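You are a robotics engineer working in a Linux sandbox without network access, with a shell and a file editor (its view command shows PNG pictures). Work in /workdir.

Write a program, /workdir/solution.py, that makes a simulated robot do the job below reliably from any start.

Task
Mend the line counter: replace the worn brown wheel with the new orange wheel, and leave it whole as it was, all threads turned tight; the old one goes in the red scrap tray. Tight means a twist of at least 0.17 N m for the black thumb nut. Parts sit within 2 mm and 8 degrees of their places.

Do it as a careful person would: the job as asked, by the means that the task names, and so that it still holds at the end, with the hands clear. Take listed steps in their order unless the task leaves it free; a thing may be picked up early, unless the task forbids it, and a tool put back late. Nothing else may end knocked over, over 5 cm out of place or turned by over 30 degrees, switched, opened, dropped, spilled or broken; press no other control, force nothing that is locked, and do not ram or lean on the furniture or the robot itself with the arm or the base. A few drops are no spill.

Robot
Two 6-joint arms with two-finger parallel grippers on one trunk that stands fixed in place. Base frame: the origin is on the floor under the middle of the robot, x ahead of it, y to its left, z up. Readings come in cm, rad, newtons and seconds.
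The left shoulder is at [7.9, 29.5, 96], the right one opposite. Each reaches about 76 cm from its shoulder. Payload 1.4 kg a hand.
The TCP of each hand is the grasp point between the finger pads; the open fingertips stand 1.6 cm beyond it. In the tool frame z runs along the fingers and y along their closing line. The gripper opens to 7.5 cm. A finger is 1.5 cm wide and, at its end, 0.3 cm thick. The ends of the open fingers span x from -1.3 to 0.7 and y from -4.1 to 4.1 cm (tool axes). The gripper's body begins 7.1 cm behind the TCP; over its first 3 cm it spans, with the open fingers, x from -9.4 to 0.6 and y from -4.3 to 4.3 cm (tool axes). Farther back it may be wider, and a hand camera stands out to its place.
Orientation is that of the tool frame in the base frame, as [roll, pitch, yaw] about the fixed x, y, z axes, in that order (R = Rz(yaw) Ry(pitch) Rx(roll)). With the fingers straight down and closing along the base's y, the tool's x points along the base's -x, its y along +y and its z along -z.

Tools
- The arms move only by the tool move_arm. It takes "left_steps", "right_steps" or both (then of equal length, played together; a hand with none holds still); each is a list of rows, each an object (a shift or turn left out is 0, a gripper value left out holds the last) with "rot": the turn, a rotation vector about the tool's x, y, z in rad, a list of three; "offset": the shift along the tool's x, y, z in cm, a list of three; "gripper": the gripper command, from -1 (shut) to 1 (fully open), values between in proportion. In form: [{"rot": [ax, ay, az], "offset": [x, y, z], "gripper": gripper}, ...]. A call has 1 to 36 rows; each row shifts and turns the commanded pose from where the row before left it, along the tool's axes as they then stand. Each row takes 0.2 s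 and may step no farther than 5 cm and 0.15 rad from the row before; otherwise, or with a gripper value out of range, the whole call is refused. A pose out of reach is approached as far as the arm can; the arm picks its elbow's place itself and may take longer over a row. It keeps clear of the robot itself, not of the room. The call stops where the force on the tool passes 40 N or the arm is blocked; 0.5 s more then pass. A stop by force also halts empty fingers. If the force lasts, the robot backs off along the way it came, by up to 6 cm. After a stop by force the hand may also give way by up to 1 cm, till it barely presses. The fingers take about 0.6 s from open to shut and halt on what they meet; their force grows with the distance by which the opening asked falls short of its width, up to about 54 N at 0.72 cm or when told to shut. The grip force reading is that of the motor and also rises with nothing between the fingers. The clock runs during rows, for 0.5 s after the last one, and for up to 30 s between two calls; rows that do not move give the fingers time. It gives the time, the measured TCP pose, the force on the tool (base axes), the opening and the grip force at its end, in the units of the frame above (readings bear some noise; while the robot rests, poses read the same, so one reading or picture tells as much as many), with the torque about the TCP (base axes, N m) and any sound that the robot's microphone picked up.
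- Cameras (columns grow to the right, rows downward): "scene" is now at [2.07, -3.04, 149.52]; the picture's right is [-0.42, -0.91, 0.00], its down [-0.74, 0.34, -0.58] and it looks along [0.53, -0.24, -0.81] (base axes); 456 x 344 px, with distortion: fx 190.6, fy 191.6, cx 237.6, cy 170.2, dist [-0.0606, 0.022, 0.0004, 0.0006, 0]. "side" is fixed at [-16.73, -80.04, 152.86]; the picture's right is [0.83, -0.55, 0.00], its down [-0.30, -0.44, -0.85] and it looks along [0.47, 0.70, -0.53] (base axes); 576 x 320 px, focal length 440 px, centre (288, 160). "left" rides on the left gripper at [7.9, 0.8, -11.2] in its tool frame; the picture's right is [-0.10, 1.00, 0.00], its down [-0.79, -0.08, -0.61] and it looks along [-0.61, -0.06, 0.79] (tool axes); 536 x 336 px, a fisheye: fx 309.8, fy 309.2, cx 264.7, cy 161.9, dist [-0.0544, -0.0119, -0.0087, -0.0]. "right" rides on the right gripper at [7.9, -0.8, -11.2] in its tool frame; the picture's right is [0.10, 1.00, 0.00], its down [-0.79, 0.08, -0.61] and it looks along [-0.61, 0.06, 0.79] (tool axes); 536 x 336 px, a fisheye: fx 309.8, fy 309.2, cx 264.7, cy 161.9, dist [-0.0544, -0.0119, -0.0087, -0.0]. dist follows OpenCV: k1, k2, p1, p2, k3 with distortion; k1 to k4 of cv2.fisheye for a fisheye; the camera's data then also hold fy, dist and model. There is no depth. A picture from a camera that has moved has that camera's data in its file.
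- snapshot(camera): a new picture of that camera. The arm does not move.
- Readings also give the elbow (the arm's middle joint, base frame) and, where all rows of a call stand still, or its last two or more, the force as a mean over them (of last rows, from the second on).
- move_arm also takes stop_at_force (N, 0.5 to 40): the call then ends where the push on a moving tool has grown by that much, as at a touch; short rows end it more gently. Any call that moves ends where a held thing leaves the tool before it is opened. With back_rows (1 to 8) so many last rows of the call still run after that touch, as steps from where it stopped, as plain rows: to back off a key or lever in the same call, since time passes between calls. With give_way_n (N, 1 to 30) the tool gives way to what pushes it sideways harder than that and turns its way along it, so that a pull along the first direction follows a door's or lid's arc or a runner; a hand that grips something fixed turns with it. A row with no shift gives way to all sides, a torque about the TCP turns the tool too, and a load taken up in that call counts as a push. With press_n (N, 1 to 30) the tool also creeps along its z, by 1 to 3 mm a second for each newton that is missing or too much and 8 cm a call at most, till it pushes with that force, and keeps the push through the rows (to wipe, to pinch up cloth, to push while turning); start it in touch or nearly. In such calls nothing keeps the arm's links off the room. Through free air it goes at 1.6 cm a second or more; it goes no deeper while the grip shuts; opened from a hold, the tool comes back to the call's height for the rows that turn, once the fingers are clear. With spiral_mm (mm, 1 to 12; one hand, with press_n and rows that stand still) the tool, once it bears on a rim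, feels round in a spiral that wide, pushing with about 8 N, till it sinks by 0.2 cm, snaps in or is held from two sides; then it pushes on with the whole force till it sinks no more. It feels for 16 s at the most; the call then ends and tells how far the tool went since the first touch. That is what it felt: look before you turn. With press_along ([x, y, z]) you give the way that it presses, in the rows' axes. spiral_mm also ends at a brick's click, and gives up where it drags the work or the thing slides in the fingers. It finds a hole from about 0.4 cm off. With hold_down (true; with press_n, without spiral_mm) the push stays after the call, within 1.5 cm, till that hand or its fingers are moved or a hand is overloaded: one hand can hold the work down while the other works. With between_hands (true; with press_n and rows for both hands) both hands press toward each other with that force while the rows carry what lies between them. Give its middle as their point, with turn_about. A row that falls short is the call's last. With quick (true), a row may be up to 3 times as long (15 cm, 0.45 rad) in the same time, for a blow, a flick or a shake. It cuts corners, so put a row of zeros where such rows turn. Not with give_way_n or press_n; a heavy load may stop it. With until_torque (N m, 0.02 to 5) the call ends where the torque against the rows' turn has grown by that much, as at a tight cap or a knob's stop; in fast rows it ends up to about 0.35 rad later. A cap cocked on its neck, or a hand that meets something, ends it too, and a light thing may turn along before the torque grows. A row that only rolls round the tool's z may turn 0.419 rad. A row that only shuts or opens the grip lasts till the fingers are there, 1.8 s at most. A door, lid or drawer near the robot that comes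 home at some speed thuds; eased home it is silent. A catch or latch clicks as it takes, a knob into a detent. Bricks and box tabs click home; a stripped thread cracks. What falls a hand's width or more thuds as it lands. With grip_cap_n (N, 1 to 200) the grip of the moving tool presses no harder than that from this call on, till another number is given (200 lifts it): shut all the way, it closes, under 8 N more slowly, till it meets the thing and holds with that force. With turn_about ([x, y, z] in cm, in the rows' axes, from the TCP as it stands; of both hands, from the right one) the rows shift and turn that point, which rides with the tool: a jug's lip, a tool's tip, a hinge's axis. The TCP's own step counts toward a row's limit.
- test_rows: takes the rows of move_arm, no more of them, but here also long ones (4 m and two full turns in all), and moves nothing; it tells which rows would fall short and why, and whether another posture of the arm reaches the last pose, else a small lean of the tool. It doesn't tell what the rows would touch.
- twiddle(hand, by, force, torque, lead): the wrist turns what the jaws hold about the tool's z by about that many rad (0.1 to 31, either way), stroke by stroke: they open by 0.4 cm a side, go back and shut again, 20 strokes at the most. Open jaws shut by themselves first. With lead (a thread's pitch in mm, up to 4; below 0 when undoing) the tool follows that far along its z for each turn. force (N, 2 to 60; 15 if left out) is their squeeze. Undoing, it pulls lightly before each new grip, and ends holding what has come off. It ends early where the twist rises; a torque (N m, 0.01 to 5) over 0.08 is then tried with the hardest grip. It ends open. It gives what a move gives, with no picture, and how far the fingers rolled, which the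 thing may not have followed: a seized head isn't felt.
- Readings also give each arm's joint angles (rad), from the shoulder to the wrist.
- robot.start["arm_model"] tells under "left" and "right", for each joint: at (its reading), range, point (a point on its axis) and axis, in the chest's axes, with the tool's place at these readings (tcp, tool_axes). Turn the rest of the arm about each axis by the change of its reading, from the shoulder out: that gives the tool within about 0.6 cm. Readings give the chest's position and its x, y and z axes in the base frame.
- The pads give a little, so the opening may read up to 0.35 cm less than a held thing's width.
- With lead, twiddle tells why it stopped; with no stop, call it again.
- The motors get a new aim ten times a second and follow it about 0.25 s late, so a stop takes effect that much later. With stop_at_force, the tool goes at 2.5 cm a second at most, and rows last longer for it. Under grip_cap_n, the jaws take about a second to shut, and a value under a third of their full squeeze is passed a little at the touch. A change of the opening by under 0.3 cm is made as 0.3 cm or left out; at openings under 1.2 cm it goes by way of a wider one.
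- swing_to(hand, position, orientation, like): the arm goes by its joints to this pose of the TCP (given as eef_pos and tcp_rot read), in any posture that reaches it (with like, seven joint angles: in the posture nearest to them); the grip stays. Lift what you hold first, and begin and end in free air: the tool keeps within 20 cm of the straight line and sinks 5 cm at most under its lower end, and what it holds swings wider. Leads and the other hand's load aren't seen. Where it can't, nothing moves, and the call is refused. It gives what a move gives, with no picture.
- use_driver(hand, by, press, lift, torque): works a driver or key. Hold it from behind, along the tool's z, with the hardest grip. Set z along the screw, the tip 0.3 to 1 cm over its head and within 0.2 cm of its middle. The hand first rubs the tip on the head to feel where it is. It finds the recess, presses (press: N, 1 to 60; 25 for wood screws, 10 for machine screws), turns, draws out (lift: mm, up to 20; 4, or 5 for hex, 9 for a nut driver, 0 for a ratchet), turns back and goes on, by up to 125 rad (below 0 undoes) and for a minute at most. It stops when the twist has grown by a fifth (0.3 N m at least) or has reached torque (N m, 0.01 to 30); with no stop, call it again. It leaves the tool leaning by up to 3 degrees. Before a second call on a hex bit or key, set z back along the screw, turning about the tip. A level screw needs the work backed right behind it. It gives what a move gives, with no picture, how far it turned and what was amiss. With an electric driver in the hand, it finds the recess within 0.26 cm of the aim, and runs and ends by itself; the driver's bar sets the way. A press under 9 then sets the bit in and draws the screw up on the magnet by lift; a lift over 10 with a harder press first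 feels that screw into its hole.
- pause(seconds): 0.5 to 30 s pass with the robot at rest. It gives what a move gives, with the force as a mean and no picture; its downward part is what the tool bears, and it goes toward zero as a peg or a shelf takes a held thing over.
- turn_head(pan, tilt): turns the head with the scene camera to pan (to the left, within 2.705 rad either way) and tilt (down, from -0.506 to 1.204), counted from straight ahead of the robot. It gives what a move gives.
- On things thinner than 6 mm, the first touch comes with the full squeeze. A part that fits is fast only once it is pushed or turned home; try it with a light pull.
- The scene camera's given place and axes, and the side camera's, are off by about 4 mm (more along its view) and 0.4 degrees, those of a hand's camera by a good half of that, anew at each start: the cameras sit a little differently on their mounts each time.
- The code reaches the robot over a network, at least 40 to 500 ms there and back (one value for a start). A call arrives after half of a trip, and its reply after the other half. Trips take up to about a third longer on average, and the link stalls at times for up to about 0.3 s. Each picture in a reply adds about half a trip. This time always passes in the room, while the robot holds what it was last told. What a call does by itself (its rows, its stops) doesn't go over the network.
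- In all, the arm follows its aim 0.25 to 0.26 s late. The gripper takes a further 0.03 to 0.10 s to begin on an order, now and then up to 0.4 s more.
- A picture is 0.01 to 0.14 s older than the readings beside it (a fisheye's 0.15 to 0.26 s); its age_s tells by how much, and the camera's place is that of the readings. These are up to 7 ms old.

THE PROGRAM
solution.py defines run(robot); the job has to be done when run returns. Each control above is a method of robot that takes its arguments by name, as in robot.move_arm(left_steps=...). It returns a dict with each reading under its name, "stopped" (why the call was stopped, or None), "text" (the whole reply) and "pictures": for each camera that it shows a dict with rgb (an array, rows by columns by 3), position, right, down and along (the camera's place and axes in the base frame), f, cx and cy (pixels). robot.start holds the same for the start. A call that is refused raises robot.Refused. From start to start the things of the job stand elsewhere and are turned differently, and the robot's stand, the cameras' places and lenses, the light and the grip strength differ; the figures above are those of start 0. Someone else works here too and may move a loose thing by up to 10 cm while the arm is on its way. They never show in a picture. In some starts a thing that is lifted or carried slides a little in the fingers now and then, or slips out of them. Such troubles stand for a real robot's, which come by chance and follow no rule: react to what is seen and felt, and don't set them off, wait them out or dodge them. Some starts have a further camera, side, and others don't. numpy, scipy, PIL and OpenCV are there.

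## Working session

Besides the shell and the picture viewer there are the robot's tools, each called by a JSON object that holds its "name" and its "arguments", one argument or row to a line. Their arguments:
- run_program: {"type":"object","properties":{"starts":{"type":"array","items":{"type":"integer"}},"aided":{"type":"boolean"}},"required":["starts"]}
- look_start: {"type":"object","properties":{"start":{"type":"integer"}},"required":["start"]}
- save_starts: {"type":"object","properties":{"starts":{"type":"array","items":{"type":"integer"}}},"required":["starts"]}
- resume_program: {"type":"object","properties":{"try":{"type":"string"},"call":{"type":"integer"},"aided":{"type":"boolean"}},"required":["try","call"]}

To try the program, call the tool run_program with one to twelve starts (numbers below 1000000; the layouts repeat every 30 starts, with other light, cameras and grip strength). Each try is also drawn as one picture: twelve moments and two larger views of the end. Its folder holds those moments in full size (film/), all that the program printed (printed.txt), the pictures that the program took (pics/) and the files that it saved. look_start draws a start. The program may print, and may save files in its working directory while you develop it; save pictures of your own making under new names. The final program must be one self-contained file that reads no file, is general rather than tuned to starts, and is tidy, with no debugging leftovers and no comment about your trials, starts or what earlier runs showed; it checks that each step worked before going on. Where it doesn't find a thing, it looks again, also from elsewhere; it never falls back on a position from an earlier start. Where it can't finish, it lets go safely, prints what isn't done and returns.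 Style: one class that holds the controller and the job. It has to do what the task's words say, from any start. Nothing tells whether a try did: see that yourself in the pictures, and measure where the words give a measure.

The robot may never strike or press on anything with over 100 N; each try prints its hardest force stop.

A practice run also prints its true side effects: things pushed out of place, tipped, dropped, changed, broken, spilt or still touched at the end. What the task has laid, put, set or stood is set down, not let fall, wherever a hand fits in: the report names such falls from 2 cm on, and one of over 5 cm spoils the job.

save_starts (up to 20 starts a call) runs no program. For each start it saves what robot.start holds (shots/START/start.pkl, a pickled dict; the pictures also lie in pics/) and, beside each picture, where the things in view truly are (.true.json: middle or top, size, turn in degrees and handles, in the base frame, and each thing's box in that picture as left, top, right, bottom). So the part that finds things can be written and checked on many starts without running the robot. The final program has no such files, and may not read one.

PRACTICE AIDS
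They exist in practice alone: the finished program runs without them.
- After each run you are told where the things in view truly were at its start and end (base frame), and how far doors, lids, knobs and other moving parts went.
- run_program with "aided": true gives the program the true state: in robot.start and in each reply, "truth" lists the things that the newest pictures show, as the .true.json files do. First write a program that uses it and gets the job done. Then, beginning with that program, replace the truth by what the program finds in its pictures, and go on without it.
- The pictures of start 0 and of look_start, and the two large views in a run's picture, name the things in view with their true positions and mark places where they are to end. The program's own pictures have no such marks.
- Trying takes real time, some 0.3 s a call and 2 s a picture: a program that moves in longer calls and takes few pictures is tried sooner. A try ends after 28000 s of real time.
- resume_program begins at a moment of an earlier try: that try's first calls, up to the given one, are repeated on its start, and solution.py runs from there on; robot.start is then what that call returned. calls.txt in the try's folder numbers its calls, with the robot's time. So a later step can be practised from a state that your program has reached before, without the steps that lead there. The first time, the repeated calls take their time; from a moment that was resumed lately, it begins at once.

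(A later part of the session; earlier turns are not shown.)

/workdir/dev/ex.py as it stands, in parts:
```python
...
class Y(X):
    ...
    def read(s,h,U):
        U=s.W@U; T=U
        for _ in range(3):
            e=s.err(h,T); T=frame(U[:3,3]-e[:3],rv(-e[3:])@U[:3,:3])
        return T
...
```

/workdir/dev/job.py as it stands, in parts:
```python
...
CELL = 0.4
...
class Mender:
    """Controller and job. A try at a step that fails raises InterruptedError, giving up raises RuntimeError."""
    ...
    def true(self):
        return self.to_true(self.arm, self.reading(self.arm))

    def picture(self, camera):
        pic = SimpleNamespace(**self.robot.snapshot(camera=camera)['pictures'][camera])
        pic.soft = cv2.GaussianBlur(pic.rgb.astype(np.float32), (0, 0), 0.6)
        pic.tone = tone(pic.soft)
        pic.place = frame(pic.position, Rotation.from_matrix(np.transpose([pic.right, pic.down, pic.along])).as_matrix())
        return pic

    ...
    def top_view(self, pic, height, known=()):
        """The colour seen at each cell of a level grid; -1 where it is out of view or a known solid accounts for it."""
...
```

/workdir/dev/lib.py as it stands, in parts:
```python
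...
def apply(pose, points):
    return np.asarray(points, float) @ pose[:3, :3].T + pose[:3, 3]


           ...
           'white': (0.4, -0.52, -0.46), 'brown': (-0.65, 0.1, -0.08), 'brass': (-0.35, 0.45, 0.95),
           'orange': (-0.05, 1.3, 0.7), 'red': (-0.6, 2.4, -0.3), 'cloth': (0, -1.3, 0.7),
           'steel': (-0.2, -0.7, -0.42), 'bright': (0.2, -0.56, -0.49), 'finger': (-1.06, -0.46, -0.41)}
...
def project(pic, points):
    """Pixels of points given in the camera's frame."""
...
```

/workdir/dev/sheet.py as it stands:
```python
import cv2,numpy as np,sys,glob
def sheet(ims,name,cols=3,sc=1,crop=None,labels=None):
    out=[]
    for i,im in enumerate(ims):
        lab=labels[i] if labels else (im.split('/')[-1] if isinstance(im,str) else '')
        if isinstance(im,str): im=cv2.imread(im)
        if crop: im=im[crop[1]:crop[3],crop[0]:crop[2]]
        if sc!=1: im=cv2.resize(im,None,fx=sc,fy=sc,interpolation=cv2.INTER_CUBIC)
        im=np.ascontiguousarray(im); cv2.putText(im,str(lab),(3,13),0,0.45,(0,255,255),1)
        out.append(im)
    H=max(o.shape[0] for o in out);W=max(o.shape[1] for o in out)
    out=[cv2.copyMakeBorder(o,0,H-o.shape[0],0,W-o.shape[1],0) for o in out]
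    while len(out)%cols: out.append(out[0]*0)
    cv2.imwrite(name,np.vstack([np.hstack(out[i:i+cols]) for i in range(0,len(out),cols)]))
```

```bash
cd /workdir && sed -n 1,420p dev/job.py
```

```text
# ---------------------------------------------------------------- the robot and its job

MOUNTS = {'left': frame((7.94, 0.8, -11.1), (-0.497, -0.547, 1.602)),
          'right': frame((7.93, -0.8, -11.1), (-0.534, -0.483, 1.415))}
FINGERTIP = np.array([0.2, 0, 1.65])
FRICTION = np.array([5, 15, 17, 13, 9, 8]) * 1e-3  # how far a joint's aim must lead before it moves
DITHER = FRICTION * (1, 1, -1, 1, 1, 1)
# Doubt about the counter's place, the joints' zeros, and what comes and goes with the posture.
DOUBT = np.r_[1.5, 1.5, 1.5, 0.01, 0.01, 0.08, 0.01, 0.02, 0.02, 0.03, 0.03, 0.07, [0.005] * 6]
TABLE_GUESS = (45, 0, 74)
CELL = 0.4
GRID = np.stack(np.meshgrid(np.arange(-26, 30, CELL), np.arange(-44, 44, CELL), indexing='ij'), -1)
TILTS = np.radians((20, 25, 15, 30))  # the fingers lean away from the robot, which lets them reach farther
LOWEST = 4.5  # travel stays above whatever may lie loose on the table
PITCH, TIGHT = 0.1, 0.3
PECKS = ((0, 0), (0, 0), (0.25, 0), (-0.25, 0), (0, 0.25), (0, -0.25), (0.5, 0), (-0.5, 0))
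STEPS = [('left nut', 'table'), ('right nut', 'table'), ('bridge', 'table'), ('gear', 'table'), ('spacer', 'table'),
         ('old wheel', 'tray'), ('new wheel', 'seat'), ('spacer', 'seat'), ('gear', 'seat'), ('bridge', 'seat'),
         ('left nut', 'seat'), ('right nut', 'seat')]


def pinch(height, tilt):
    """The tool's pose that puts the fingertips at this height over the origin, leaning by tilt."""
    return frame((0, 0, height), (0, np.pi - tilt, 0)) @ frame(-FINGERTIP)


def raised(pose, height):
    return frame((0, 0, height)) @ pose


class Mender:
    """Controller and job. A try at a step that fails raises InterruptedError, giving up raises RuntimeError."""

    def __init__(self, robot):
        self.robot, self.now = robot, robot.start
        self.arms = [self.describe_arm(side) for side in MOUNTS]
        self.arm = None
        self.counter = frame(TABLE_GUESS)
        self.shapes = {'stand': stand(), **{name: shape(name) for name in PARTS}}
        self.edges = {name: edge_points(solids) for name, solids in self.shapes.items()}
        self.seated = {name for name in PARTS if name not in ('new wheel', 'tray')}
        self.where = {'stand': np.eye(4), **{name: frame(PARTS[name].seat) for name in self.seated}}
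        self.load = None
        self.free, self.backdrop = None, np.zeros((0, 3))
        self.spots = {}

    def describe_arm(self, side):
        model, chest = self.now['arm_model'][side], frame(self.now['chest position'], np.transpose(self.now['chest axes']))
        real = np.diff(model['range'])[:, 0] > 0
        axes = np.array(model['axis'])[real] @ chest[:3, :3].T
        tool = chest @ frame(model['tcp'], np.transpose(model['tool_axes']))
        arm = SimpleNamespace(side=side, home=np.array(model['at'])[real], limits=np.array(model['range'])[real].T,
                              points=apply(chest, np.array(model['point'])[real]), axes=axes / norm(axes, axis=1)[:, None],
                              home_pose=frame(tool[:3, 3], turn_of(tool)), real=real, mount=MOUNTS[side], calibrated=False,
                              error=np.zeros(18), doubt=np.diag(DOUBT ** 2), bias=np.zeros(3))
        arm.last_seen = arm.home
        self.resync(arm)
        return arm

    # ------------------------------------------------------------ moving

    def reading(self, arm):
        return frame(self.now[arm.side + '_eef_pos'], Rotation.from_euler('xyz', self.now[arm.side + '_tcp_rot']).as_matrix())

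    def felt(self, what):
        return self.now[f'{self.arm.side}_{what}']

    def resync(self, arm):
        """After a stop the robot takes the measured pose as its command."""
        arm.command = arm.aim = self.reading(arm)
        arm.joints, arm.lead = np.array(self.now[arm.side + '_joint angles'])[arm.real], np.zeros(6)

    def play(self, postures, rest=0, gap=None, **options):
        """Commands the arm through these joint angles and then holds still for some rows."""
        arm, rows = self.arm, []
        limits = (14, 0.44) if options.get('quick') else (4.9, 0.148)
        for joints in postures:
            goal = frame(arm.bias) @ forward(arm, np.clip(joints, arm.limits[0] + 0.03, arm.limits[1] - 0.03))[0]
            for pose in line(arm.command, goal, *limits):
                step = inv(arm.command) @ pose
                rows.append({'offset': step[:3, 3].round(2).tolist(), 'rot': turn_of(step).round(4).tolist()})
                arm.command = arm.command @ frame(rows[-1]['offset'], rows[-1]['rot'])
        rows += [{} for _ in range(rest)]
        if gap is not None:
            rows[0]['gripper'] = 2 * gap / 7.5 - 1
        for first in range(0, len(rows), 36):
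            self.now = self.robot.move_arm(**{arm.side + '_steps': rows[first:first + 36]}, **options)
            stopped = self.now['stopped'] or ''
            if stopped or any('out of reach' in key for key in self.now):
                self.resync(arm)
                break
        if self.load and not self.grips(self.load.width):
            name, self.load = self.load.name, None
            raise InterruptedError(f'the {name} left the fingers')
        if 'passed its limit' in stopped or 'blocked' in stopped:
            raise InterruptedError('the hand ran into something')

    def follow(self, poses, rest=0, **options):
        """Leads the arm through read poses, each joint ahead by what its friction takes."""
        arm, postures = self.arm, []
        for pose in poses:
            joints = solve(arm, pose, arm.joints)[0]
            arm.lead = np.clip(arm.lead + FRICTION * (joints - arm.joints) / 0.0003, -FRICTION, FRICTION)
            arm.joints, arm.aim = joints, pose
            postures.append(joints + arm.lead)
        self.play(postures, rest, **options)

    def glide(self, *poses, step=2.5, rest=2, **options):
        """Takes the tool along straight lines through true poses."""
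        path = [self.arm.aim]
        for pose in poses:
            path += line(path[-1], self.to_read(self.arm, pose), step, 0.1)
        self.follow(path[1:], rest, **options)

    def settle(self, pose):
        """Comes to rest within about a millimetre: a fading shake frees the joints, and what is left over is offset."""
        arm = self.arm
        goal = self.to_read(arm, pose)
        if norm((goal - arm.aim)[:3, 3]) > 0.8:
            self.glide(pose, step=1.5, rest=0)
        elif norm(self.miss(goal)) < 0.08:
            return
        arm.joints, arm.aim, arm.lead = solve(arm, goal, arm.joints)[0], goal, np.zeros(6)
        for _ in range(4):
            shake = np.linspace(1.8, 0.6, 8) * (1, -1, 1, -1, 1, -1, 1, -1)
            self.play([arm.joints + DITHER * size for size in (*shake, 0)], rest=1)
            miss = self.miss(goal)
            arm.bias += 0.7 * np.clip(miss, -0.6, 0.6)
            if norm(miss * (1, 1, 0.5)) < 0.12:
                break

    def miss(self, goal):
        return apply(goal, FINGERTIP) - apply(self.reading(self.arm), FINGERTIP)

    def relax(self):
        """Takes the command back to where the arm is, so that it neither pushes nor pulls."""
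        arm = self.arm
        arm.aim, arm.lead = self.reading(arm), np.zeros(6)
        arm.joints = solve(arm, arm.aim, arm.joints)[0]
        self.play([arm.joints])

    def grips(self, width):
        return self.felt('gripper_force') > 4 and abs(self.felt('finger_gap') - width) < 0.4

    def travel(self, goal, gap=None):
        """Rises as far as it takes to clear everything, crosses over and comes down."""
        start = self.true()
        ends = [(pose, self.lowest(pose)) for pose in (start, goal)]
        for height in np.arange(max(LOWEST, min(low for _, low in ends)), 25):
            up, over = (raised(pose, max(0, height - low)) for pose, low in ends)
            if all(self.clearance(pose, max(gap or 0, self.felt('finger_gap'))) > 1.4 for pose in line(up, over, 1.5, 0.15)):
                break
        if up[2, 3] > start[2, 3] + 0.2:
            self.glide(up, step=1.0 if self.load else 2, rest=0)
        self.glide(over, goal, step=2.5 if self.load else 3.2, rest=3, gap=gap)

    def lowest(self, pose):
        return (pose @ inv(self.load.grasp))[2, 3] if self.load else apply(pose, FINGERTIP)[2]

    def clearance(self, pose, gap, without=None):
        """The least distance of the hand at this pose, and of its load, from all that stands about."""
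        carried = self.load and self.load.name
        points = np.vstack([self.backdrop] + [apply(at, self.edges[name]) for name, at in self.where.items()
                                              if name not in (without, carried)])
        bodies = [(body, pose) for body in hand(round(gap, 1))]
        if carried:
            bodies += [(body, pose @ inv(self.load.grasp)) for body in self.shapes[carried]]
        least = 3.0
        for body, at in bodies:
            near = points[norm(points - apply(at, body.middle), axis=1) < body.radius + least]
            if len(near):
                least = min(least, (apply(inv(at), near) @ body.planes[:, :3].T + body.planes[:, 3]).max(1).min())
        return least

    def margin(self, arm, *poses):
        """How far the joints stay from their limits at these true poses."""
        return min(solve(arm, self.counter @ pose, arm.home)[1] for pose in poses)

    def use(self, arm):
        """Makes this the working arm, with the other one out of the way."""
        if arm is not self.arm:
            self.retire()
            self.arm = arm
        if not arm.calibrated:
            self.calibrate()

    def retire(self):
        if self.arm:
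            self.travel(self.rest_pose(self.arm))
            self.arm = None

    def rest_pose(self, arm):
        return inv(self.counter) @ frame((27, 30 if arm.side == 'left' else -30, 0)) @ pinch(96, 0.15)

    # ------------------------------------------------------------ where the hand truly is

    def sensitivity(self, arm, read):
        """How the errors of an arm shift and turn the tool at this read pose, and how many of them still hold there."""
        joints = solve(arm, read, arm.joints)[0]
        twists = np.kron(np.eye(2), self.counter[:3, :3].T) @ about(read[:3, 3]) @ forward(arm, joints)[1]
        lasting = np.r_[np.ones(12), np.full(6, np.exp(-norm(joints - arm.last_seen) / 0.6))]
        return np.c_[about(apply(inv(self.counter), read[:3, 3])), twists, twists], lasting, joints

    def to_true(self, arm, read):
        effect, lasting, _ = self.sensitivity(arm, read)
        error, pose = effect @ (arm.error * lasting), inv(self.counter) @ read
        return frame(pose[:3, 3] + error[:3], (frame(turn=error[3:]) @ pose)[:3, :3])

    def to_read(self, arm, pose):
        read = self.counter @ pose
        for _ in range(3):
            read = read @ inv(self.to_true(arm, read)) @ pose
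        return read

    def true(self):
        return self.to_true(self.arm, self.reading(self.arm))

    def picture(self, camera):
        pic = SimpleNamespace(**self.robot.snapshot(camera=camera)['pictures'][camera])
        pic.soft = cv2.GaussianBlur(pic.rgb.astype(np.float32), (0, 0), 0.6)
        pic.tone = tone(pic.soft)
        pic.place = frame(pic.position, Rotation.from_matrix(np.transpose([pic.right, pic.down, pic.along])).as_matrix())
        return pic

    def look(self):
        """A picture of the working hand's camera. What it shows of the counter corrects the arm's errors."""
        arm, pic = self.arm, self.picture(self.arm.side)
        pic.read, pic.tool = pic.place @ inv(MOUNTS[arm.side]), inv(arm.mount)
        self.orient(pic)
        solids = self.shapes['stand'] + [body for name in self.seated for body in shape(name, PARTS[name].seat)]
        others = self.scene(pic, without={'stand', *self.seated})
        for wide in (False, True) if arm.error.any() else (True,):
            pose = search(pic, solids, pic.pose, others, 60, np.linspace(-0.15, 0.15, 7), (0.94, 1, 1.06)) if wide else pic.pose
            pic.counter = found = fit(pic, solids, pose, others, pose, (1, 1, 1, 0.05, 0.05, 0.05))
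            if found.share < 0.15 or found.good > 0.7 and found.count > 80 and self.correct(pic, found):
                break
        self.orient(pic)
        return pic

    def orient(self, pic):
        tool = self.to_true(self.arm, pic.read)
        pic.pose = pic.tool @ inv(tool)
        if self.load:
            self.where[self.load.name] = tool @ inv(self.load.grasp)

    def correct(self, pic, found):
        """Kalman update of the arm's errors, unless the fit lies too far from what they can explain."""
        arm, tool = self.arm, inv(found.pose) @ pic.tool
        effect, lasting, joints = self.sensitivity(arm, pic.read)
        expected, lever = self.to_true(arm, pic.read), about(tool[:3, 3])
        surprise = np.r_[(tool - expected)[:3, 3], turn_of(tool @ inv(expected))]
        noise = 3 * lever @ inv(found.information + 1e-3 * np.eye(6)) @ lever.T + np.diag(np.repeat((0.02, 0.002), 3) ** 2)
        doubt = arm.doubt * np.outer(lasting, lasting) + np.diag(DOUBT ** 2 * (1 - lasting ** 2))
        weight = inv(effect @ doubt @ effect.T + noise)
        if surprise @ weight @ surprise > 60 and not (found.good > 0.85 and found.count > 200):
            return False
        gain = doubt @ effect.T @ weight
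        arm.error, arm.doubt, arm.last_seen = arm.error * lasting + gain @ surprise, doubt - gain @ effect @ doubt, joints
        return True

    def calibrate(self):
        """Finds how the camera sits on the hand, by the open fingers, and then the counter in its picture."""
        arm = self.arm
        for back, yaw in (7, 0), (9, 0.3), (9, -0.3), (5, 0):
            self.travel(level((0, 0, 0), yaw) @ frame((-back, 0, 0)) @ pinch(14, 0.4), gap=7.5)
            pic, solids, nominal = self.picture(arm.side), fingers(self.felt('finger_gap')), inv(MOUNTS[arm.side])
            found = fit(pic, solids, search(pic, solids, nominal, [], 16), [], nominal, (0.4, 0.4, 0.4, 0.005, 0.005, 0.005))
            if found.good > 0.5:
                arm.mount = inv(found.pose)
                self.look()
                arm.calibrated = arm.error.any()
                if arm.calibrated:
                    return
        raise RuntimeError(f'the {arm.side} camera does not make out the counter')

    # ------------------------------------------------------------ where things lie

    def scene(self, pic, without=()):
        """The known solids with their poses in this hand camera's frame."""
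        return [(body, pic.tool) for body in fingers(self.felt('finger_gap'))] + [
            (body, pic.pose @ at) for name, at in self.where.items() if name not in without for body in self.shapes[name]]

    def top_view(self, pic, height, known=()):
        """The colour seen at each cell of a level grid; -1 where it is out of view or a known solid accounts for it."""
        points = apply(pic.pose, np.dstack([GRID, np.full(GRID.shape[:2], height)]))
        pixels = project(pic, points)
        seen, tones = in_view(pic, points, pixels), sample(pic.tone, pixels) - WOOD_TONE
        wood = seen & (np.abs(tones) < (0.6, 0.4, 0.25)).all(-1)
        if wood.sum() > 300:
            tones -= np.median(tones[wood], axis=0)
        colours = norm((tones[:, :, None] - TONES[:COLOURS.index('steel')]) * (1, 1, 1.4), axis=-1).argmin(-1)
        if known:
            which = cast(known, points[seen] / norm(points[seen], axis=1)[:, None])[1]
            hit = np.array([body.colour for body, _ in known] + [-1])[which]
            seen[seen] = (hit != colours[seen]) & (hit < COLOURS.index('steel'))
        return np.where(seen, colours, -1)

    @staticmethod
    def blobs(view, colours, smallest, largest):
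        """Middle and direction of the long side of each patch of these colours, the largest first."""
        mask = np.isin(view, [COLOURS.index(colour) for colour in colours]).astype(np.uint8)
        count, labels = cv2.connectedComponents(cv2.morphologyEx(mask, cv2.MORPH_OPEN, np.ones((2, 2))), connectivity=4)
        patches = sorted((GRID[labels == index] for index in range(1, count)), key=len, reverse=True)
        for cells in patches:
            if smallest < len(cells) * CELL ** 2 < largest:
                middle, size, angle = cv2.minAreaRect(cells.astype(np.float32))
                yield np.array(middle), np.radians(angle) + (np.pi / 2 if size[1] > size[0] else 0)

    def survey(self):
        """Finds the counter, the tray, the new wheel and the free part of the table with the head camera."""
        for arm in self.arms:
            self.arm = arm
            self.glide(self.rest_pose(arm), rest=0)
        self.arm = None
        for pan in 0, 0.5, -0.5:
            self.now = self.robot.turn_head(pan=pan, tilt=1.0)
            pic = self.picture('scene')
            if self.map_table(pic):
                return
        raise RuntimeError('the counter is not in sight')

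    def map_table(self, pic):
        pic.pose = inv(pic.place) @ self.counter
        view = self.top_view(pic, PLATE_TOP)
        green, wood = view == COLOURS.index('green'), view == COLOURS.index('wood')
        plates = np.where(cv2.morphologyEx(green.astype(np.uint8), cv2.MORPH_CLOSE, np.ones((15, 15))) & ~wood, COLOURS.index('green'), -1)
        for middle, direction in self.blobs(plates, ['green'], 80, 260):
            if wood[norm(GRID - middle, axis=-1) < 13].mean() > 0.3:
                break
        else:
            return False
        self.counter = self.counter @ level((*middle, 0), wrap(2 * direction - np.pi) / 2) @ frame((-0.75, 0, 0))
        pic.pose = inv(pic.place) @ self.counter
        view = self.top_view(pic, 0)
        self.free = view == COLOURS.index('wood')
        white = cv2.morphologyEx((view == COLOURS.index('white')).astype(np.uint8), cv2.MORPH_CLOSE, np.ones((9, 9)))
        depth = cv2.distanceTransform((~self.free).astype(np.uint8), cv2.DIST_L2, 3) * CELL
        leaflet = (white > 0) & (GRID[..., 0] > 7)
        self.backdrop = np.c_[GRID[leaflet], np.minimum(1.4 * depth[leaflet], 27)][::3]
        for name, area in ('tray', (40, 250)), ('new wheel', (5, 45)):
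            for middle, direction in self.blobs(self.top_view(pic, PARTS[name].height / 2), [PARTS[name].colour], *area):
                if norm(middle) < 36 and self.free[norm(GRID - middle, axis=-1) < PARTS[name].radius + 4].mean() > 0.15:
                    self.where[name] = level((*middle, 0), direction)
                    break
        return True

    def ground(self, point, name):
        """Height of the surface on which a thing would lie at this point."""
        if abs(point[0] - 0.75) < 4.8 and abs(point[1]) < 7.5:
            return PLATE_TOP
        if name != 'tray' and 'tray' in self.where and (np.abs(apply(inv(self.where['tray']), (*point[:2], 0))[:2]) < (6, 5)).all():
            return TRAY_FLOOR
        return 0.0

    def sight(self, pic, name, guess, spread, reach=0):
        """Fits a thing near a guessed pose; the result has its pose in the counter's frame."""
        solids, others, prior = self.shapes[name], self.scene(pic, without={name}), pic.pose @ guess
        rolls = (-0.12, -0.06, 0, 0.06, 0.12) if name in ('bridge', 'tray') else (0,)
        found = fit(pic, solids, search(pic, solids, prior, others, reach, rolls) if reach else prior, others, prior, spread)
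        found.pose = inv(pic.pose) @ found.pose
        return found

    def spot(self, pic, name):
        """Looks for a loose thing in this picture: where it last was, and wherever its colour shows."""
        def guesses():
            if name in self.where:
                last = self.where[name]
                yield level((*last[:2, 3], self.ground(last[:, 3], name)), yaw_of(last))
            known, size = self.scene(pic, without={name}), np.pi * spec.radius ** 2
            colours = {'bridge': ['green', 'black'], 'old wheel': ['white']}.get(name, [spec.colour])
            for floor in 0, PLATE_TOP:
                for middle, direction in self.blobs(self.top_view(pic, floor + spec.height / 2, known), colours, 0.2 * size, 8 * size):
                    ground = self.ground(middle, name)
                    if abs(ground - floor) < 0.5:
                        for turn in (np.pi / 2, -np.pi / 2) if name == 'bridge' else (0,):
                            yield level((*middle, ground), direction + turn)

        spec, best = PARTS[name], None
        for index, guess in enumerate(guesses()):
            found = self.sight(pic, name, guess, (2, 2, 0.12, 0.01, 0.01, 0.3), reach=24)
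            found.rating = found.good * min(1, found.share / 0.6) - max(0, abs(found.pose[2, 3] - guess[2, 3]) - 0.25)
            if found.count > 20 and (best is None or found.rating > best.rating):
                best = found
            if best and best.rating > 0.8 and (index == 0 or name != 'bridge') or index > 14:
                break
        if best is None or best.rating < 0.55:
            return False
        self.where[name] = level(best.pose[:3, 3], yaw_of(best.pose))
        return True

    def view(self, point, height, turn=0.0):
        """Looks at a point on the table from above with whichever hand gets there; None if none does."""
        arms = [self.arm] if self.load else sorted(self.arms, key=lambda arm: arm is not self.arm)
        for arm, tilt, yaw in product(arms, TILTS, turn + np.array([0, 0.4, -0.4])):
            pose = level((*point[:2], 0), yaw) @ frame((4 - 0.75 * height, 0, 0)) @ pinch(height, tilt)
            if self.margin(arm, pose) > 0.15 and self.clearance(pose, 7.5) > 2:
                self.use(arm)
                self.travel(pose, gap=None if self.load else 7.5)
                return self.look()

    def seek(self, name):
        """Searches the table for a thing, from its last place outward and then from other sides."""
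        last = self.where[name][:2, 3] if name in self.where else np.zeros(2)
        points = sorted(product((-16, -6, 7), (-26, -13, 0, 13, 24)), key=lambda point: norm(point - last))
        for turn in 0, 0.8, -0.8:
            for point in [last] + points[:5 if turn else None]:
                pic = self.view(point, 13, turn)
                if pic and self.spot(pic, name):
                    return
        raise RuntimeError(f'the {name} is not to be found')

    def on_seat(self, pic, name):
        seat = frame(PARTS[name].seat)
        found = self.sight(pic, name, seat, (0.1, 0.1, 0.2, 0.02, 0.02, 0.02))
        return found.good > 0.4 and norm((found.pose - seat)[:3, 3]) < 0.2

    def parking(self, name):
        """Level poses on the free table for a part, the best first."""
```

```bash
cd /workdir && sed -n 420,900p dev/job.py; cat dev/harness.py
```

```text
        """Level poses on the free table for a part, the best first."""
        def footprint(name, pose):
            local = apply(inv(pose), np.dstack([GRID, 0 * GRID[..., 0]]))[..., :2]
            half = {'stand': (5.6, 7.5), 'tray': (6, 5), 'bridge': (0, 5.5)}.get(name, (0, 0))
            return norm(np.maximum(np.abs(local) - half, 0), axis=-1) < (0.1 if name in ('stand', 'tray') else PARTS[name].radius)

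        free = self.free.copy()
        for other, pose in (*self.where.items(), *self.spots.items()):
            if other != name:
                free &= ~footprint(other, pose)
        room = cv2.distanceTransform(free.astype(np.uint8), cv2.DIST_L2, 5) * CELL
        if name == 'bridge':
            room = cv2.erode(room, np.ones((1, round(11 / CELL))))
        room -= PARTS[name].radius
        score = np.minimum(room, 3) - 0.1 * norm((GRID - (-8, 0)) * (1, 0.8), axis=-1) - 0.15 * np.maximum(GRID[..., 0] + 3, 0)
        order = np.argsort(-score[room > 1])
        return (frame((*point, 0)) for point in GRID[room > 1][order[::4]])

    # ------------------------------------------------------------ taking and putting

    def reserve(self, name):
        for spot in self.parking(name):
            if max(self.margin(arm, spot @ pinch(0, TILTS[0]), spot @ pinch(9, TILTS[0])) for arm in self.arms) > 0.25:
                self.spots[name] = spot
                return
        raise RuntimeError(f'there is no room on the table for the {name}')

    def target(self, name, goal):
        if goal == 'table' and name not in self.spots:
            self.reserve(name)
        if goal == 'tray':
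            return frame((*self.where['tray'][:2, 3], TRAY_FLOOR))
        return self.spots[name] if goal == 'table' else frame(PARTS[name].seat)

    def best_yaw(self, arm, name, point, grasp, yaws, gap):
        """The cost and the yaw of the best of these ways for the hand to stand at a part."""
        options = []
        for yaw in yaws:
            pose = level(point, yaw) @ grasp
            margin = self.margin(arm, pose, raised(pose, max(2, 10 - point[2])))
            cost = abs(yaw) + 10 * max(0, 0.35 - margin) + 50 * (margin < 0.12)
            if cost < 50:
                room = self.clearance(pose @ frame((0, 0, -1.2)), gap, without=name)
                cost += 3 * max(0, 1.2 - room) + 20 * (room < 0.2)
            options.append((cost, yaw))
        return min(options)

    def span(self, arm, name, grasp):
        """The widest turn that the hand can make about a nut's stud."""
        yaws = np.linspace(-1.75, 1.75, 21)
        poses = (level(PARTS[name].seat, yaw) @ grasp for yaw in yaws)
        within = [min(solve(arm, self.to_read(arm, raised(pose, up)), arm.home)[1] for up in (0, 3)) > 0.14 for pose in poses]
        runs = [run for run in np.split(yaws, np.nonzero(np.diff(within))[0] + 1) if within[list(yaws).index(run[0])]]
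        run = max(runs, key=len, default=[0])
        return run[0], run[-1]

    def plan(self, name, goal):
        """Chooses the hand, its lean and its yaw at both ends for moving a part."""
        spec, start, end, plans = PARTS[name], self.where[name], self.target(name, goal), []
        yaws = np.radians((0, 20, -20, 40, -40, 60, -60, 80, -80))
        for arm, tilt, turn in product(self.arms, TILTS, np.arange(4) * np.pi / 2 if name == 'bridge' else (0,)):
            width = 2 * spec.radius if name != 'bridge' else 2.8 if turn % np.pi else 4.0
            plan = SimpleNamespace(arm=arm, grasp=pinch(spec.hold, tilt), width=width - 0.05, gap=width + 1.5, turn=turn)
            first, last = ([wrap(yaw_of(pose) + turn)] if name == 'bridge' else yaws for pose in (start, end))
            cost, plan.yaw = self.best_yaw(arm, name, start[:3, 3], plan.grasp, first, plan.gap)
            if cost > 50:
                continue
            more, plan.end_yaw = self.best_yaw(arm, name, end[:3, 3], plan.grasp, last, plan.gap)
            if 'nut' in name and (name in self.seated or goal == 'seat') and more < 50:
                plan.span = self.span(arm, name, plan.grasp)
                more += 1.5 * (3.5 - np.ptp(plan.span)) + 50 * (np.ptp(plan.span) < 1)
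            plan.cost = cost + more + 3 * abs(tilt - TILTS[0]) + 0.5 * (arm is not self.arm)
            plans.append(plan)
        return min((plan for plan in plans if plan.cost < 50), key=lambda plan: plan.cost, default=None)

    def approach(self, name, goal):
        """Brings the open hand over a part, following it if it has moved, and gives the plan for moving it."""
        for _ in range(4):
            if name not in self.where:
                self.seek(name)
            plan, expected = self.plan(name, goal), self.where[name]
            if not plan:
                raise RuntimeError(f'the {name} is out of reach')
            self.use(plan.arm)
            point = expected[:3, 3]
            self.travel(level((*point[:2], max(point[2] + 3.5, LOWEST)), plan.yaw) @ plan.grasp, plan.gap)
            pic = self.look()
            if name in self.seated:
                return plan
            if not self.spot(pic, name):
                self.seek(name)
            elif norm((self.where[name] - expected)[:3, 3]) < 1.5:
                if name == 'bridge':
                    plan.yaw = wrap(yaw_of(self.where[name]) + plan.turn)
                return plan
        raise InterruptedError(f'the {name} does not stay where it was seen')

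    def pick(self, name, plan):
        """Takes a part, and measures how it then sits in the fingers."""
        point = self.where[name][:3, 3]
        pose = level(point, plan.yaw) @ plan.grasp
        self.settle(raised(pose, 0.9))
        self.glide(pose, step=0.3)
        self.play([], rest=3, gap=0, grip_cap_n=200)
        if not self.grips(plan.width):
            raise InterruptedError(f'the fingers missed the {name}')
        tool = self.true()
        if name not in self.seated:
            point = point - tool[:3, 1] * ((point - tool[:3, 3]) @ tool[:3, 1])
        self.seated.discard(name)
        self.spots.pop(name, None) if name not in self.seated and point[2] < 1 else None
        self.take(name, plan, inv(level(point, yaw_of(tool) - plan.turn)) @ tool)
        pic = self.look()
        guess = level((*self.where[name][:2, 3], point[2]), yaw_of(self.where[name]))
        self.measure_load(pic, guess, (0.3, 0.3, 0.08, 0.008, 0.008, 0.03))

    def take(self, name, plan, grasp):
        self.load = SimpleNamespace(name=name, width=self.felt('finger_gap'), grasp=grasp, gap=plan.gap)

    def measure_load(self, pic, guess, spread, reach=0):
        found = self.sight(pic, self.load.name, guess, spread, reach)
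        if found.good > 0.55 and found.count > 20:
            self.load.grasp = inv(found.pose) @ inv(pic.pose) @ pic.tool
            self.where[self.load.name] = found.pose
        return found

    def load_height(self):
        return self.lowest(self.true())

    def release(self, height):
        """Lets go of the part, which rests at this height, and lifts the hand off it."""
        name, gap, pose = self.load.name, self.load.gap, self.true() @ inv(self.load.grasp)
        self.where[name] = level((*pose[:2, 3], height), yaw_of(pose))
        self.relax()
        self.load = None
        self.play([], rest=3, gap=gap)
        self.glide(raised(self.true(), 4), step=1.5, rest=3)

    def set_down(self, goal, yaw):
        """Lays the part in hand on the table or in the tray, after a look at the place."""
        name = self.load.name
        for _ in range(5):
            point = self.target(name, goal)[:3, 3]
            self.travel(level(point + (0, 0, LOWEST + 1.5 * (goal == 'tray')), yaw) @ self.load.grasp)
            pic = self.look()
            if goal == 'tray':
                if not self.spot(pic, 'tray'):
                    self.seek('tray')
                elif norm(self.where['tray'][:2, 3] - point[:2]) < 2:
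                    point = self.target(name, goal)[:3, 3]
                    break
            else:
                view = self.top_view(pic, 0.5, self.scene(pic))
                taken = (view > 0) & (view != COLOURS.index('brown'))
                near = norm(np.maximum(np.abs(GRID - point[:2]) - (0, 5.5 * (name == 'bridge')), 0), axis=-1) < PARTS[name].radius + 0.8
                if taken[near].mean() < 0.12:
                    break
                self.free &= ~(taken & (norm(GRID - point[:2], axis=-1) < 10))
                del self.spots[name]
        else:
            raise InterruptedError(f'found no clear place for the {name}')
        pose = level(point, yaw) @ self.load.grasp
        self.glide(raised(pose, 1.2), step=1.5, rest=0)
        self.glide(raised(pose, -0.5), step=0.3)
        if self.load_height() > point[2] + 0.6:
            raise InterruptedError(f'the {name} came down on something')
        self.release(point[2])

    def thread_on(self, yaw):
        """Lowers the part in hand over its axle or studs. Where it lands beside them it lifts, looks and tries again."""
        spec, drift = PARTS[self.load.name], np.zeros(2)

        def over(offset, height):
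            return level((*(spec.seat[:2] + offset), height), yaw) @ self.load.grasp

        self.travel(over(drift, spec.pin + 1.8))
        for peck in PECKS:
            offset = peck - drift
            self.settle(over(offset, spec.pin + 0.6))
            self.check_load(self.look())
            self.settle(over(offset, spec.pin + 0.6))
            self.glide(over(offset, spec.pin - 0.6), step=0.17)
            if self.load_height() < spec.pin - 0.17:
                return
            drift = (drift + (self.true() @ inv(self.load.grasp))[:2, 3] - spec.seat[:2] - offset) / 2
            pic = self.look()
            landed = self.where[self.load.name]
            self.measure_load(pic, raised(landed, spec.pin - 0.03 - landed[2, 3]), (0.3, 0.3, 0.05, 0.02, 0.02, 0.03), reach=8)
        raise InterruptedError(f'the {self.load.name} does not go on')

    def check_load(self, pic):
        """Measures the part anew if it has slid in the fingers."""
        name = self.load.name
        expected = self.where[name]
        found = self.sight(pic, name, expected, (0.3, 0.05, 0.3, 0.01, 0.05, 0.01), reach=16)
        shift = norm(np.subtract(*project(pic, apply(pic.pose, [found.pose[:3, 3], expected[:3, 3]]))))
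        if found.good > 0.6 and found.count > 20 and shift > 2.5:
            self.load.grasp = inv(found.pose) @ inv(pic.pose) @ pic.tool

    def seat(self, yaw):
        """Puts the part in hand on its axle or studs and takes it all the way down."""
        name, seat = self.load.name, PARTS[self.load.name].seat
        self.thread_on(yaw)
        for push in 0.3, 0.7, 1.1:
            self.glide(level(seat - (0, 0, push), yaw) @ self.load.grasp, step=0.35)
            if self.load_height() < seat[2] + 0.2:
                break
        else:
            raise InterruptedError(f'the {name} sticks above its place')
        self.release(seat[2])
        self.where[name] = frame(seat)
        self.seated.add(name)

    # ------------------------------------------------------------ the nuts

    def stroke(self, point, grasp, first, last, rise=0.0, **options):
        """Turns the hand about a stud; it rises, or presses down, more and more as it goes."""
        parts = np.linspace(0, 1, int(abs(last - first) / 0.33) + 2)[1:]
        poses = (level(point + (0, 0, rise * part ** 2), first + (last - first) * part) @ grasp for part in parts)
        self.follow([self.to_read(self.arm, pose) for pose in poses], quick=True, **options)

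    def unscrew(self, name, plan):
        """Turns a nut off stroke by stroke, pulling lightly, and ends holding it."""
        point, (low, high) = PARTS[name].seat.copy(), plan.span
        for yaw in high, low:
            self.glide(level(point + (0, 0, 3), yaw) @ plan.grasp, rest=3, gap=plan.gap)
            self.look()
        self.settle(level(point + (0, 0, 0.9), low) @ plan.grasp)
        self.glide(level(point, low) @ plan.grasp, step=0.3)
        self.seated.discard(name)
        for _ in range(int(10 * 2 * np.pi / (high - low))):
            self.play([], rest=2, gap=0, grip_cap_n=200)
            if not self.grips(plan.width):
                raise InterruptedError(f'the fingers missed the {name}')
            self.take(name, plan, inv(level(point, low)) @ self.true())
            before = self.load_height()
            self.stroke(point, self.load.grasp, low, high, rise=0.8)
            if self.load_height() > before + 0.5:
                return
            point[2] = min(point[2] + PITCH * (high - low) / (2 * np.pi), PARTS[name].pin - 0.3)
            self.regrip(point, plan, high, low)
        raise RuntimeError(f'the {name} does not come off')

    def regrip(self, point, plan, first, last):
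        self.relax()
        self.where[self.load.name], self.load = frame(point), None
        self.play([], rest=1, gap=plan.gap)
        self.stroke(point, plan.grasp, first, last)

    def screw_on(self, name, plan):
        """Starts the nut in hand on its stud and turns it down till it is tight."""
        spec, (low, high) = PARTS[name], plan.span
        point = np.r_[spec.seat[:2], spec.pin - 0.3]
        for _ in range(4):
            self.thread_on(high)
            self.stroke(point - (0, 0, 0.2), self.load.grasp, high, low)
            before = self.load_height()
            self.glide(level(point + (0, 0, 0.7), low) @ self.load.grasp, step=0.3)
            if self.load_height() < before + 0.35:
                break
        else:
            raise InterruptedError(f'the {name} does not take the thread')
        turned = high - low
        while turned < 9 * 2 * np.pi:
            point[2] = max(point[2] - PITCH * (high - low) / (2 * np.pi), spec.seat[2])
            self.regrip(point, plan, low, high)
            self.play([], rest=4, gap=0, grip_cap_n=15)
            if not self.grips(plan.width):
                raise InterruptedError(f'the fingers missed the {name}')
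            self.take(name, plan, inv(level(point, high)) @ self.true())
            self.stroke(point, self.load.grasp, high, low)
            turned += high - low
            if abs(self.felt('moment')[2]) > TIGHT:
                self.release(spec.seat[2])
                self.where[name] = frame(spec.seat)
                self.seated.add(name)
                return
        raise RuntimeError(f'the {name} does not get tight')

    # ------------------------------------------------------------ the job

    def move(self, name, goal):
        """One try at taking a part to the table, the tray or its seat."""
        plan = self.approach(name, goal)
        if 'nut' in name and name in self.seated:
            self.unscrew(name, plan)
        else:
            self.pick(name, plan)
        if goal != 'seat':
            self.set_down(goal, plan.end_yaw - plan.turn)
        elif 'nut' in name:
            self.screw_on(name, plan)
        else:
            self.seat(plan.end_yaw - plan.turn)
        pic = self.look()
        if not (self.on_seat(pic, name) if goal == 'seat' else self.spot(pic, name)):
            print(f'The {name} is not seen where it was put.')

    def recover(self):
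        """After a failed try: the hand is empty and clear."""
        if self.load:
            self.set_down('table', 0.0)
        else:
            self.play([], rest=2, gap=min(self.felt('finger_gap') + 1.5, 7.5))
            self.glide(raised(self.true(), 3), step=1.5)

    def step(self, name, goal):
        for _ in range(6):
            try:
                return self.move(name, goal)
            except InterruptedError as trouble:
                print(f'Trying again: {trouble}.')
                self.recover()
        raise RuntimeError(f'the {name} could not be brought to the {goal}')

    def mend(self):
        self.survey()
        for name in 'bridge', 'gear', 'spacer', 'left nut', 'right nut':
            self.reserve(name)
        for name, goal in STEPS:
            if goal == 'tray' and 'tray' not in self.where:
                self.seek('tray')
            self.step(name, goal)
        self.retire()


def run(robot):
    Mender(robot).mend()


# ======================= development harness (never part of the final program)
import pickle, base64, time as _time, builtins, traceback
np.set_printoptions(precision=2, suppress=True, linewidth=200)
class Proxy:
    def __init__(s, robot):
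        s.r = robot; s.start = robot.start; s.Refused = robot.Refused; s.log = []; s.truth = robot.start.get('truth', []); s.t = robot.start.get('time')
    def __getattr__(s, name):
        def f(**k):
            r = getattr(s.r, name)(**k)
            s.log.append((name, k, {a: b for a, b in r.items() if a != 'text'}))
            s.truth = r.get('truth', s.truth); s.t = r.get('time', s.t)
            if r.get('stopped'): LOG('  STOPPED', r['stopped'][:110])
            for a, b in r.items():
                if 'out of reach' in a or 'sound' in a or 'heard' in a or 'microphone' in a: LOG('  KEY', a, b)
            return r
        return f
LOGF = open('dbg.txt', 'w'); PROXY = None; STATES = {}
def LOG(*a): builtins.print(f'{len(PROXY.log):4d} {PROXY.t:6.1f}', *a, file=LOGF, flush=True)
def print(*a): builtins.print(f'[{len(PROXY.log)}]', *a); LOG('PRINT', *a)
TRUE = {'left nut': 'nut', 'right nut': 'nut', 'bridge': 'bridge', 'gear': 'gear', 'spacer': 'spacer', 'old wheel': 'brown', 'new wheel': 'orange', 'tray': 'red scrap'}
class Dev(Mender):
    W = None
    def truth(s, name, near=None):
        """true underside middle in the true counter frame, yaw, tilt"""
        ts = [t for t in PROXY.truth if TRUE[name] in t['name'] and 'centre' in t]
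        if s.W is None or not ts: return None
        out = [(apply(inv(s.W), t['centre']) - (0, 0, PARTS[name].height / 2), t['yaw'], t['tilt']) for t in ts]
        near = s.where[name][:3, 3] if near is None and name in s.where else near
        return min(out, key=lambda o: norm(o[0] - near) if near is not None else 0)
    def state(s):
        return pickle.dumps({k: v for k, v in vars(s).items() if k not in ('robot', 'shapes', 'edges')})
    def mark(s, tag):
        STATES[len(PROXY.log)] = s.state(); LOG('MARK', tag)
    def survey(s):
        b = [t for t in PROXY.truth if 'bridge' in t['name']]
        if b: s.W = level((*b[0]['centre'][:2], 74), np.radians(b[0]['yaw'] + 90))
        Mender.survey(s)
        LOG('counter', s.counter[:3, 3], np.degrees(yaw_of(s.counter)).round(1), {k: s.where[k][:2, 3] for k in ('tray', 'new wheel') if k in s.where})
    def step(s, name, goal):
        s.todo = STEPS.index((name, goal)) if (name, goal) in STEPS else s.todo
        s.mark(f'===== {s.todo} {name} -> {goal}'); return Mender.step(s, name, goal)
    def plan(s, name, goal):
        t = _time.time(); p = Mender.plan(s, name, goal)
        LOG('plan', p and (p.arm.side, 'tilt %.0f' % np.degrees(np.arccos(-p.grasp[2, 2])), np.degrees([p.yaw, p.end_yaw, *getattr(p, 'span', [])]).round(), 'cost %.1f' % p.cost), 'to', s.target(name, goal)[:3, 3], '%.1fs' % (_time.time() - t)); return p
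    def look(s):
        a = s.true(); pic = Mender.look(s); b = s.true(); f = pic.counter
        STATES[len(PROXY.log)] = s.state()
        LOG('  look good %.2f share %.2f n %d' % (f.good, f.share, f.count), 'tip', apply(b, FINGERTIP), 'moved', (apply(b, FINGERTIP) - apply(a, FINGERTIP)) * 10); return pic
    def sight(s, pic, name, guess, spread, reach=0):
        f = Mender.sight(s, pic, name, guess, spread, reach)
        LOG('   sight', name, 'good %.2f share %.2f n %d' % (f.good, f.share, f.count), f.pose[:3, 3], 'moved', (f.pose - guess)[:3, 3] * 10, 'rot', np.degrees(turn_of(f.pose)).round(1), 'true', s.truth(name, f.pose[:3, 3])); return f
    def settle(s, pose):
        n = len(PROXY.log); Mender.settle(s, pose)
        LOG('  settle', len(PROXY.log) - n, 'miss', s.miss(s.to_read(s.arm, pose)) * 10, 'bias', s.arm.bias * 10)
    def glide(s, *poses, **k):
        try: Mender.glide(s, *poses, **k)
        finally:
            if k.get('step', 2) < 0.5:
                LOG('  glide miss', s.miss(s.to_read(s.arm, poses[-1])) * 10, 'F', s.felt('contact_force'), *(('load', (s.true() @ inv(s.load.grasp))[:3, 3], 'true', s.truth(s.load.name)) if s.load else ()))
    def stroke(s, point, grasp, first, last, **k):
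        Mender.stroke(s, point, grasp, first, last, **k)
        LOG('  stroke', (s.true() @ inv(grasp))[:3, 3] - point, 'M', s.felt('moment'), 'grip', s.felt('finger_gap'), s.felt('gripper_force'), 'true', s.truth('left nut', point))
    def calibrate(s):
        Mender.calibrate(s); LOG('mount', twist_of(s.arm.mount @ inv(MOUNTS[s.arm.side])) * (10, 10, 10, 57, 57, 57))
BLOB = None
def run(robot):
    global PROXY
    PROXY = Proxy(robot)
    try:
        if BLOB is None: Dev(PROXY).mend()
        else:
            m = Dev.__new__(Dev); vars(m).update(pickle.loads(base64.b64decode(BLOB))); m.robot = PROXY
            m.shapes = {'stand': stand(), **{name: shape(name) for name in PARTS}}; m.edges = {n: edge_points(v) for n, v in m.shapes.items()}
            resume(m)
    except Exception:
        LOG(traceback.format_exc()); builtins.print(traceback.format_exc()[-600:])
    finally:
        pickle.dump((robot.start, PROXY.log, STATES), open('log.pkl', 'wb'))
def resume(m):
    for name, goal in STEPS[m.todo:]: m.step(name, goal)
    m.retire()
```

```bash
cd /workdir && cat /tmp/t1.py; ls shots | head -50; ls runs; cat dev/show.py
```

```text
import sys,pickle,json,glob,time; sys.path.insert(0,'/workdir/dev')
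exec(open('/workdir/dev/lib.py').read()+open('/workdir/dev/job.py').read())
np.set_printoptions(precision=1,suppress=True,linewidth=200)
for s in range(30):
    st=pickle.load(open(f'/workdir/shots/{s}/start.pkl','rb'))
    rb=SimpleNamespace(start=st,snapshot=lambda camera:st); m=Mender(rb)
    th={t['name']:t for f in glob.glob(f'/workdir/shots/{s}/pics/*.true.json') for t in json.load(open(f))['things']}
    ok=m.map_table(m.picture('scene')); b=th['dial bridge']
    print(s,ok,m.counter[:2,3]-b['centre'][:2],round(np.degrees(yaw_of(m.counter))-b['yaw']-90,1),[(m.counter@m.where[k])[:2,3]-th[n]['centre'][:2] if k in m.where else None for k,n in(('tray','red scrap tray'),('new wheel','new orange wheel'))],len(m.backdrop))
0
1
10
11
12
13
14
15
16
17
18
19
2
20
21
22
23
24
25
26
27
28
29
3
4
5
6
7
8
9
003_start0
004_start10
005_start10
006_start10
007_start10
008_start10
008_start2
009_start2
009_start9
010_start9
011_start9
012_start2
"""show.py RUNDIR call,call,... [cols] [scale] [crop] : sheet of logged pictures by call number"""
import sys,pickle; sys.path.insert(0,'/workdir/dev')
from sheet import *
log=pickle.load(open(f'/workdir/runs/{sys.argv[1]}/log.pkl','rb'))[1]
ids=[int(i) for i in sys.argv[2].split(',')]
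ims=[list(log[i-1][2]['pictures'].values())[0]['rgb'][:,:,::-1].copy() for i in ids]
a=sys.argv[3:]
sheet(ims,'/tmp/s.png',int(a[0]) if a else 3,float(a[1]) if len(a)>1 else 1,[int(v) for v in a[2].split(',')] if len(a)>2 else None,labels=ids)
```

```bash
cd /workdir && cat > /tmp/t2.py <<'E'
import sys,pickle,json,glob,time; sys.path.insert(0,'/workdir/dev')
exec(open('/workdir/dev/lib.py').read()+open('/workdir/dev/job.py').read())
np.set_printoptions(precision=2,suppress=True,linewidth=200)
tiles=[]
PAL=np.array([(200,160,110),(0,140,60),(0,0,0),(255,255,255),(100,60,30),(200,200,0),(255,120,0),(220,0,0),(120,255,120),(128,128,128)],np.uint8)
for s in range(30):
    st=pickle.load(open(f'/workdir/shots/{s}/start.pkl','rb'))
    rb=SimpleNamespace(start=st,snapshot=lambda camera:st); m=Mender(rb)
    th={t['name']:t for f in glob.glob(f'/workdir/shots/{s}/pics/*.true.json') for t in json.load(open(f))['things']}
    pic=m.picture('scene'); pic.pose=inv(pic.place)@m.counter
    c=np.array(th['new orange wheel']['centre'])
    px=project(pic,apply(inv(pic.place),c)); x,y=px.round().astype(int)
    t=cv2.resize(pic.rgb[y-15:y+15,x-15:x+15],(120,120),interpolation=cv2.INTER_NEAREST)
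    v=m.top_view(pic,0.8); l=apply(inv(m.counter),c); i,j=int((l[0]+26)/CELL),int((l[1]+44)/CELL)
    u=cv2.resize(PAL[v[i-15:i+15,j-15:j+15]][::-1,::-1],(120,120),interpolation=cv2.INTER_NEAREST)
    t=np.hstack([t,u]).copy(); cv2.putText(t,str(s),(2,12),0,0.45,(255,255,255)); tiles.append(t)
im=np.vstack([np.hstack(tiles[i:i+5]) for i in range(0,30,5)]); cv2.imwrite('/tmp/s.png',im[:,:,::-1])
E
python3 /tmp/t2.py
```

```text
(no output)
```

View /tmp/s.png

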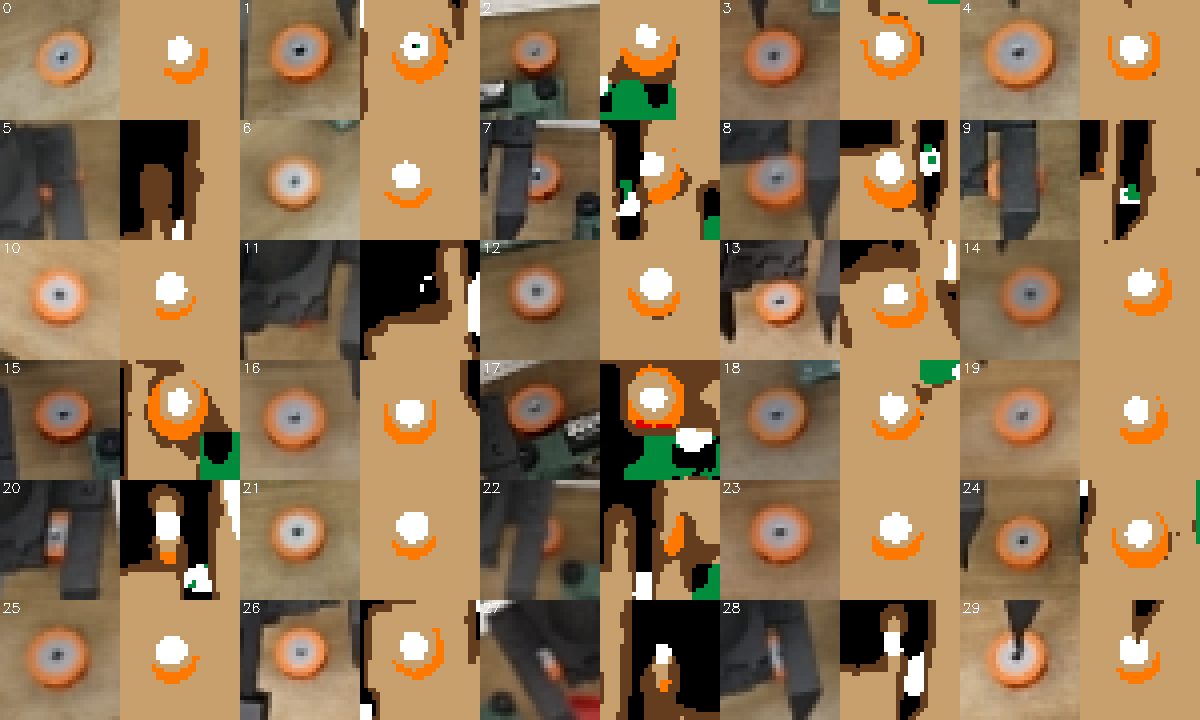

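```bash
cd /workdir && sed -i "s/'orange': (-0.05, 1.3, 0.7)/'orange': (0, 0.95, 0.4)/" dev/lib.py && sed -i "s/('new wheel', (5, 45))/('new wheel', (3, 45))/" dev/job.py && python3 /tmp/t1.py && python3 /tmp/t2.py
```

```text
0 True [-0.1  0.5] 0.0 [None, array([-0.2, -1.1])] 2200
1 True [0.5 0.1] 0.0 [array([1.2, 0.2]), array([0.9, 0.2])] 1456
2 True [0.9 1.3] 0.0 [array([1.7, 1. ]), array([1.6, 1.1])] 1185
3 True [0.8 0.9] 0.0 [array([1.2, 0.6]), array([1.1, 1.2])] 1847
4 True [0.5 0.5] 0.0 [array([1.1, 0.5]), array([0.8, 0.5])] 1986
5 True [0.5 1. ] 2.0 [None, None] 1842
6 True [0.1 0.5] -1.5 [array([-0.4,  3.8]), array([-1.6,  1.4])] 1832
7 True [0.5 0.7] 0.0 [array([1. , 0.7]), array([ 1. , -0.6])] 1309
8 True [0.1 0.9] 0.0 [array([0.8, 0.5]), array([-0.9,  1.4])] 1745
9 True [0.1 0.7] 0.0 [array([0.8, 0.6]), array([0.9, 3. ])] 1740
10 True [0.5 0.3] 0.0 [array([1.3, 0.7]), array([-0.9,  0.4])] 1585
11 True [-0.1  0.3] 0.0 [array([-1.7,  1.1]), None] 1961
12 True [0.9 0.7] 0.0 [array([1.7, 0.4]), array([1.5, 0.6])] 1545
13 True [-0.2  1. ] 2.3 [None, array([-0.7, -0. ])] 2384
14 True [ 0.7 -0.1] 0.0 [None, array([ 1. , -0.6])] 1734
15 True [0.5 0.3] 0.0 [array([1.4, 0.2]), array([1.4, 0.4])] 1322
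16 False [-6.5 -4.5] 0.0 [None, None] 0
17 True [0.9 0.9] 0.0 [array([1.6, 0.3]), None] 1419
18 True [0.5 0.7] 0.0 [array([0.2, 2.2]), array([0.5, 0.1])] 1635
19 True [0.2 0.1] 0.0 [array([-0.8,  0.9]), array([ 0.6, -0.2])] 1926
20 True [0.1 1.1] 0.0 [array([0.5, 0.9]), None] 1634
21 True [0.8 0.5] 0.0 [array([0.1, 2.5]), array([-0.2,  0.2])] 1646
22 True [0.5 0.3] 0.0 [array([1. , 0.9]), array([ 0.6, -1.5])] 1809
23 True [0.5 0.7] 0.0 [array([1.3, 0.5]), array([0.9, 0.6])] 1632
24 True [-0.2  0.1] 0.0 [array([ 0.4, -0. ]), array([0.1, 0.1])] 1613
25 True [0.8 1.7] 0.0 [array([-0.4,  3.3]), array([0.8, 0.3])] 1979
26 True [0.9 0.1] 0.0 [array([ 1.7, -0.2]), array([1.4, 0.3])] 1859
27 True [-0.1  0.7] 0.0 [array([0.5, 0.2]), None] 1805
28 True [0.8 0.1] 0.0 [array([ 1.4, -0.1]), None] 1631
29 True [0.3 0.7] 0.0 [array([ 0.7, -0.2]), array([-0.2,  0. ])] 1552
```

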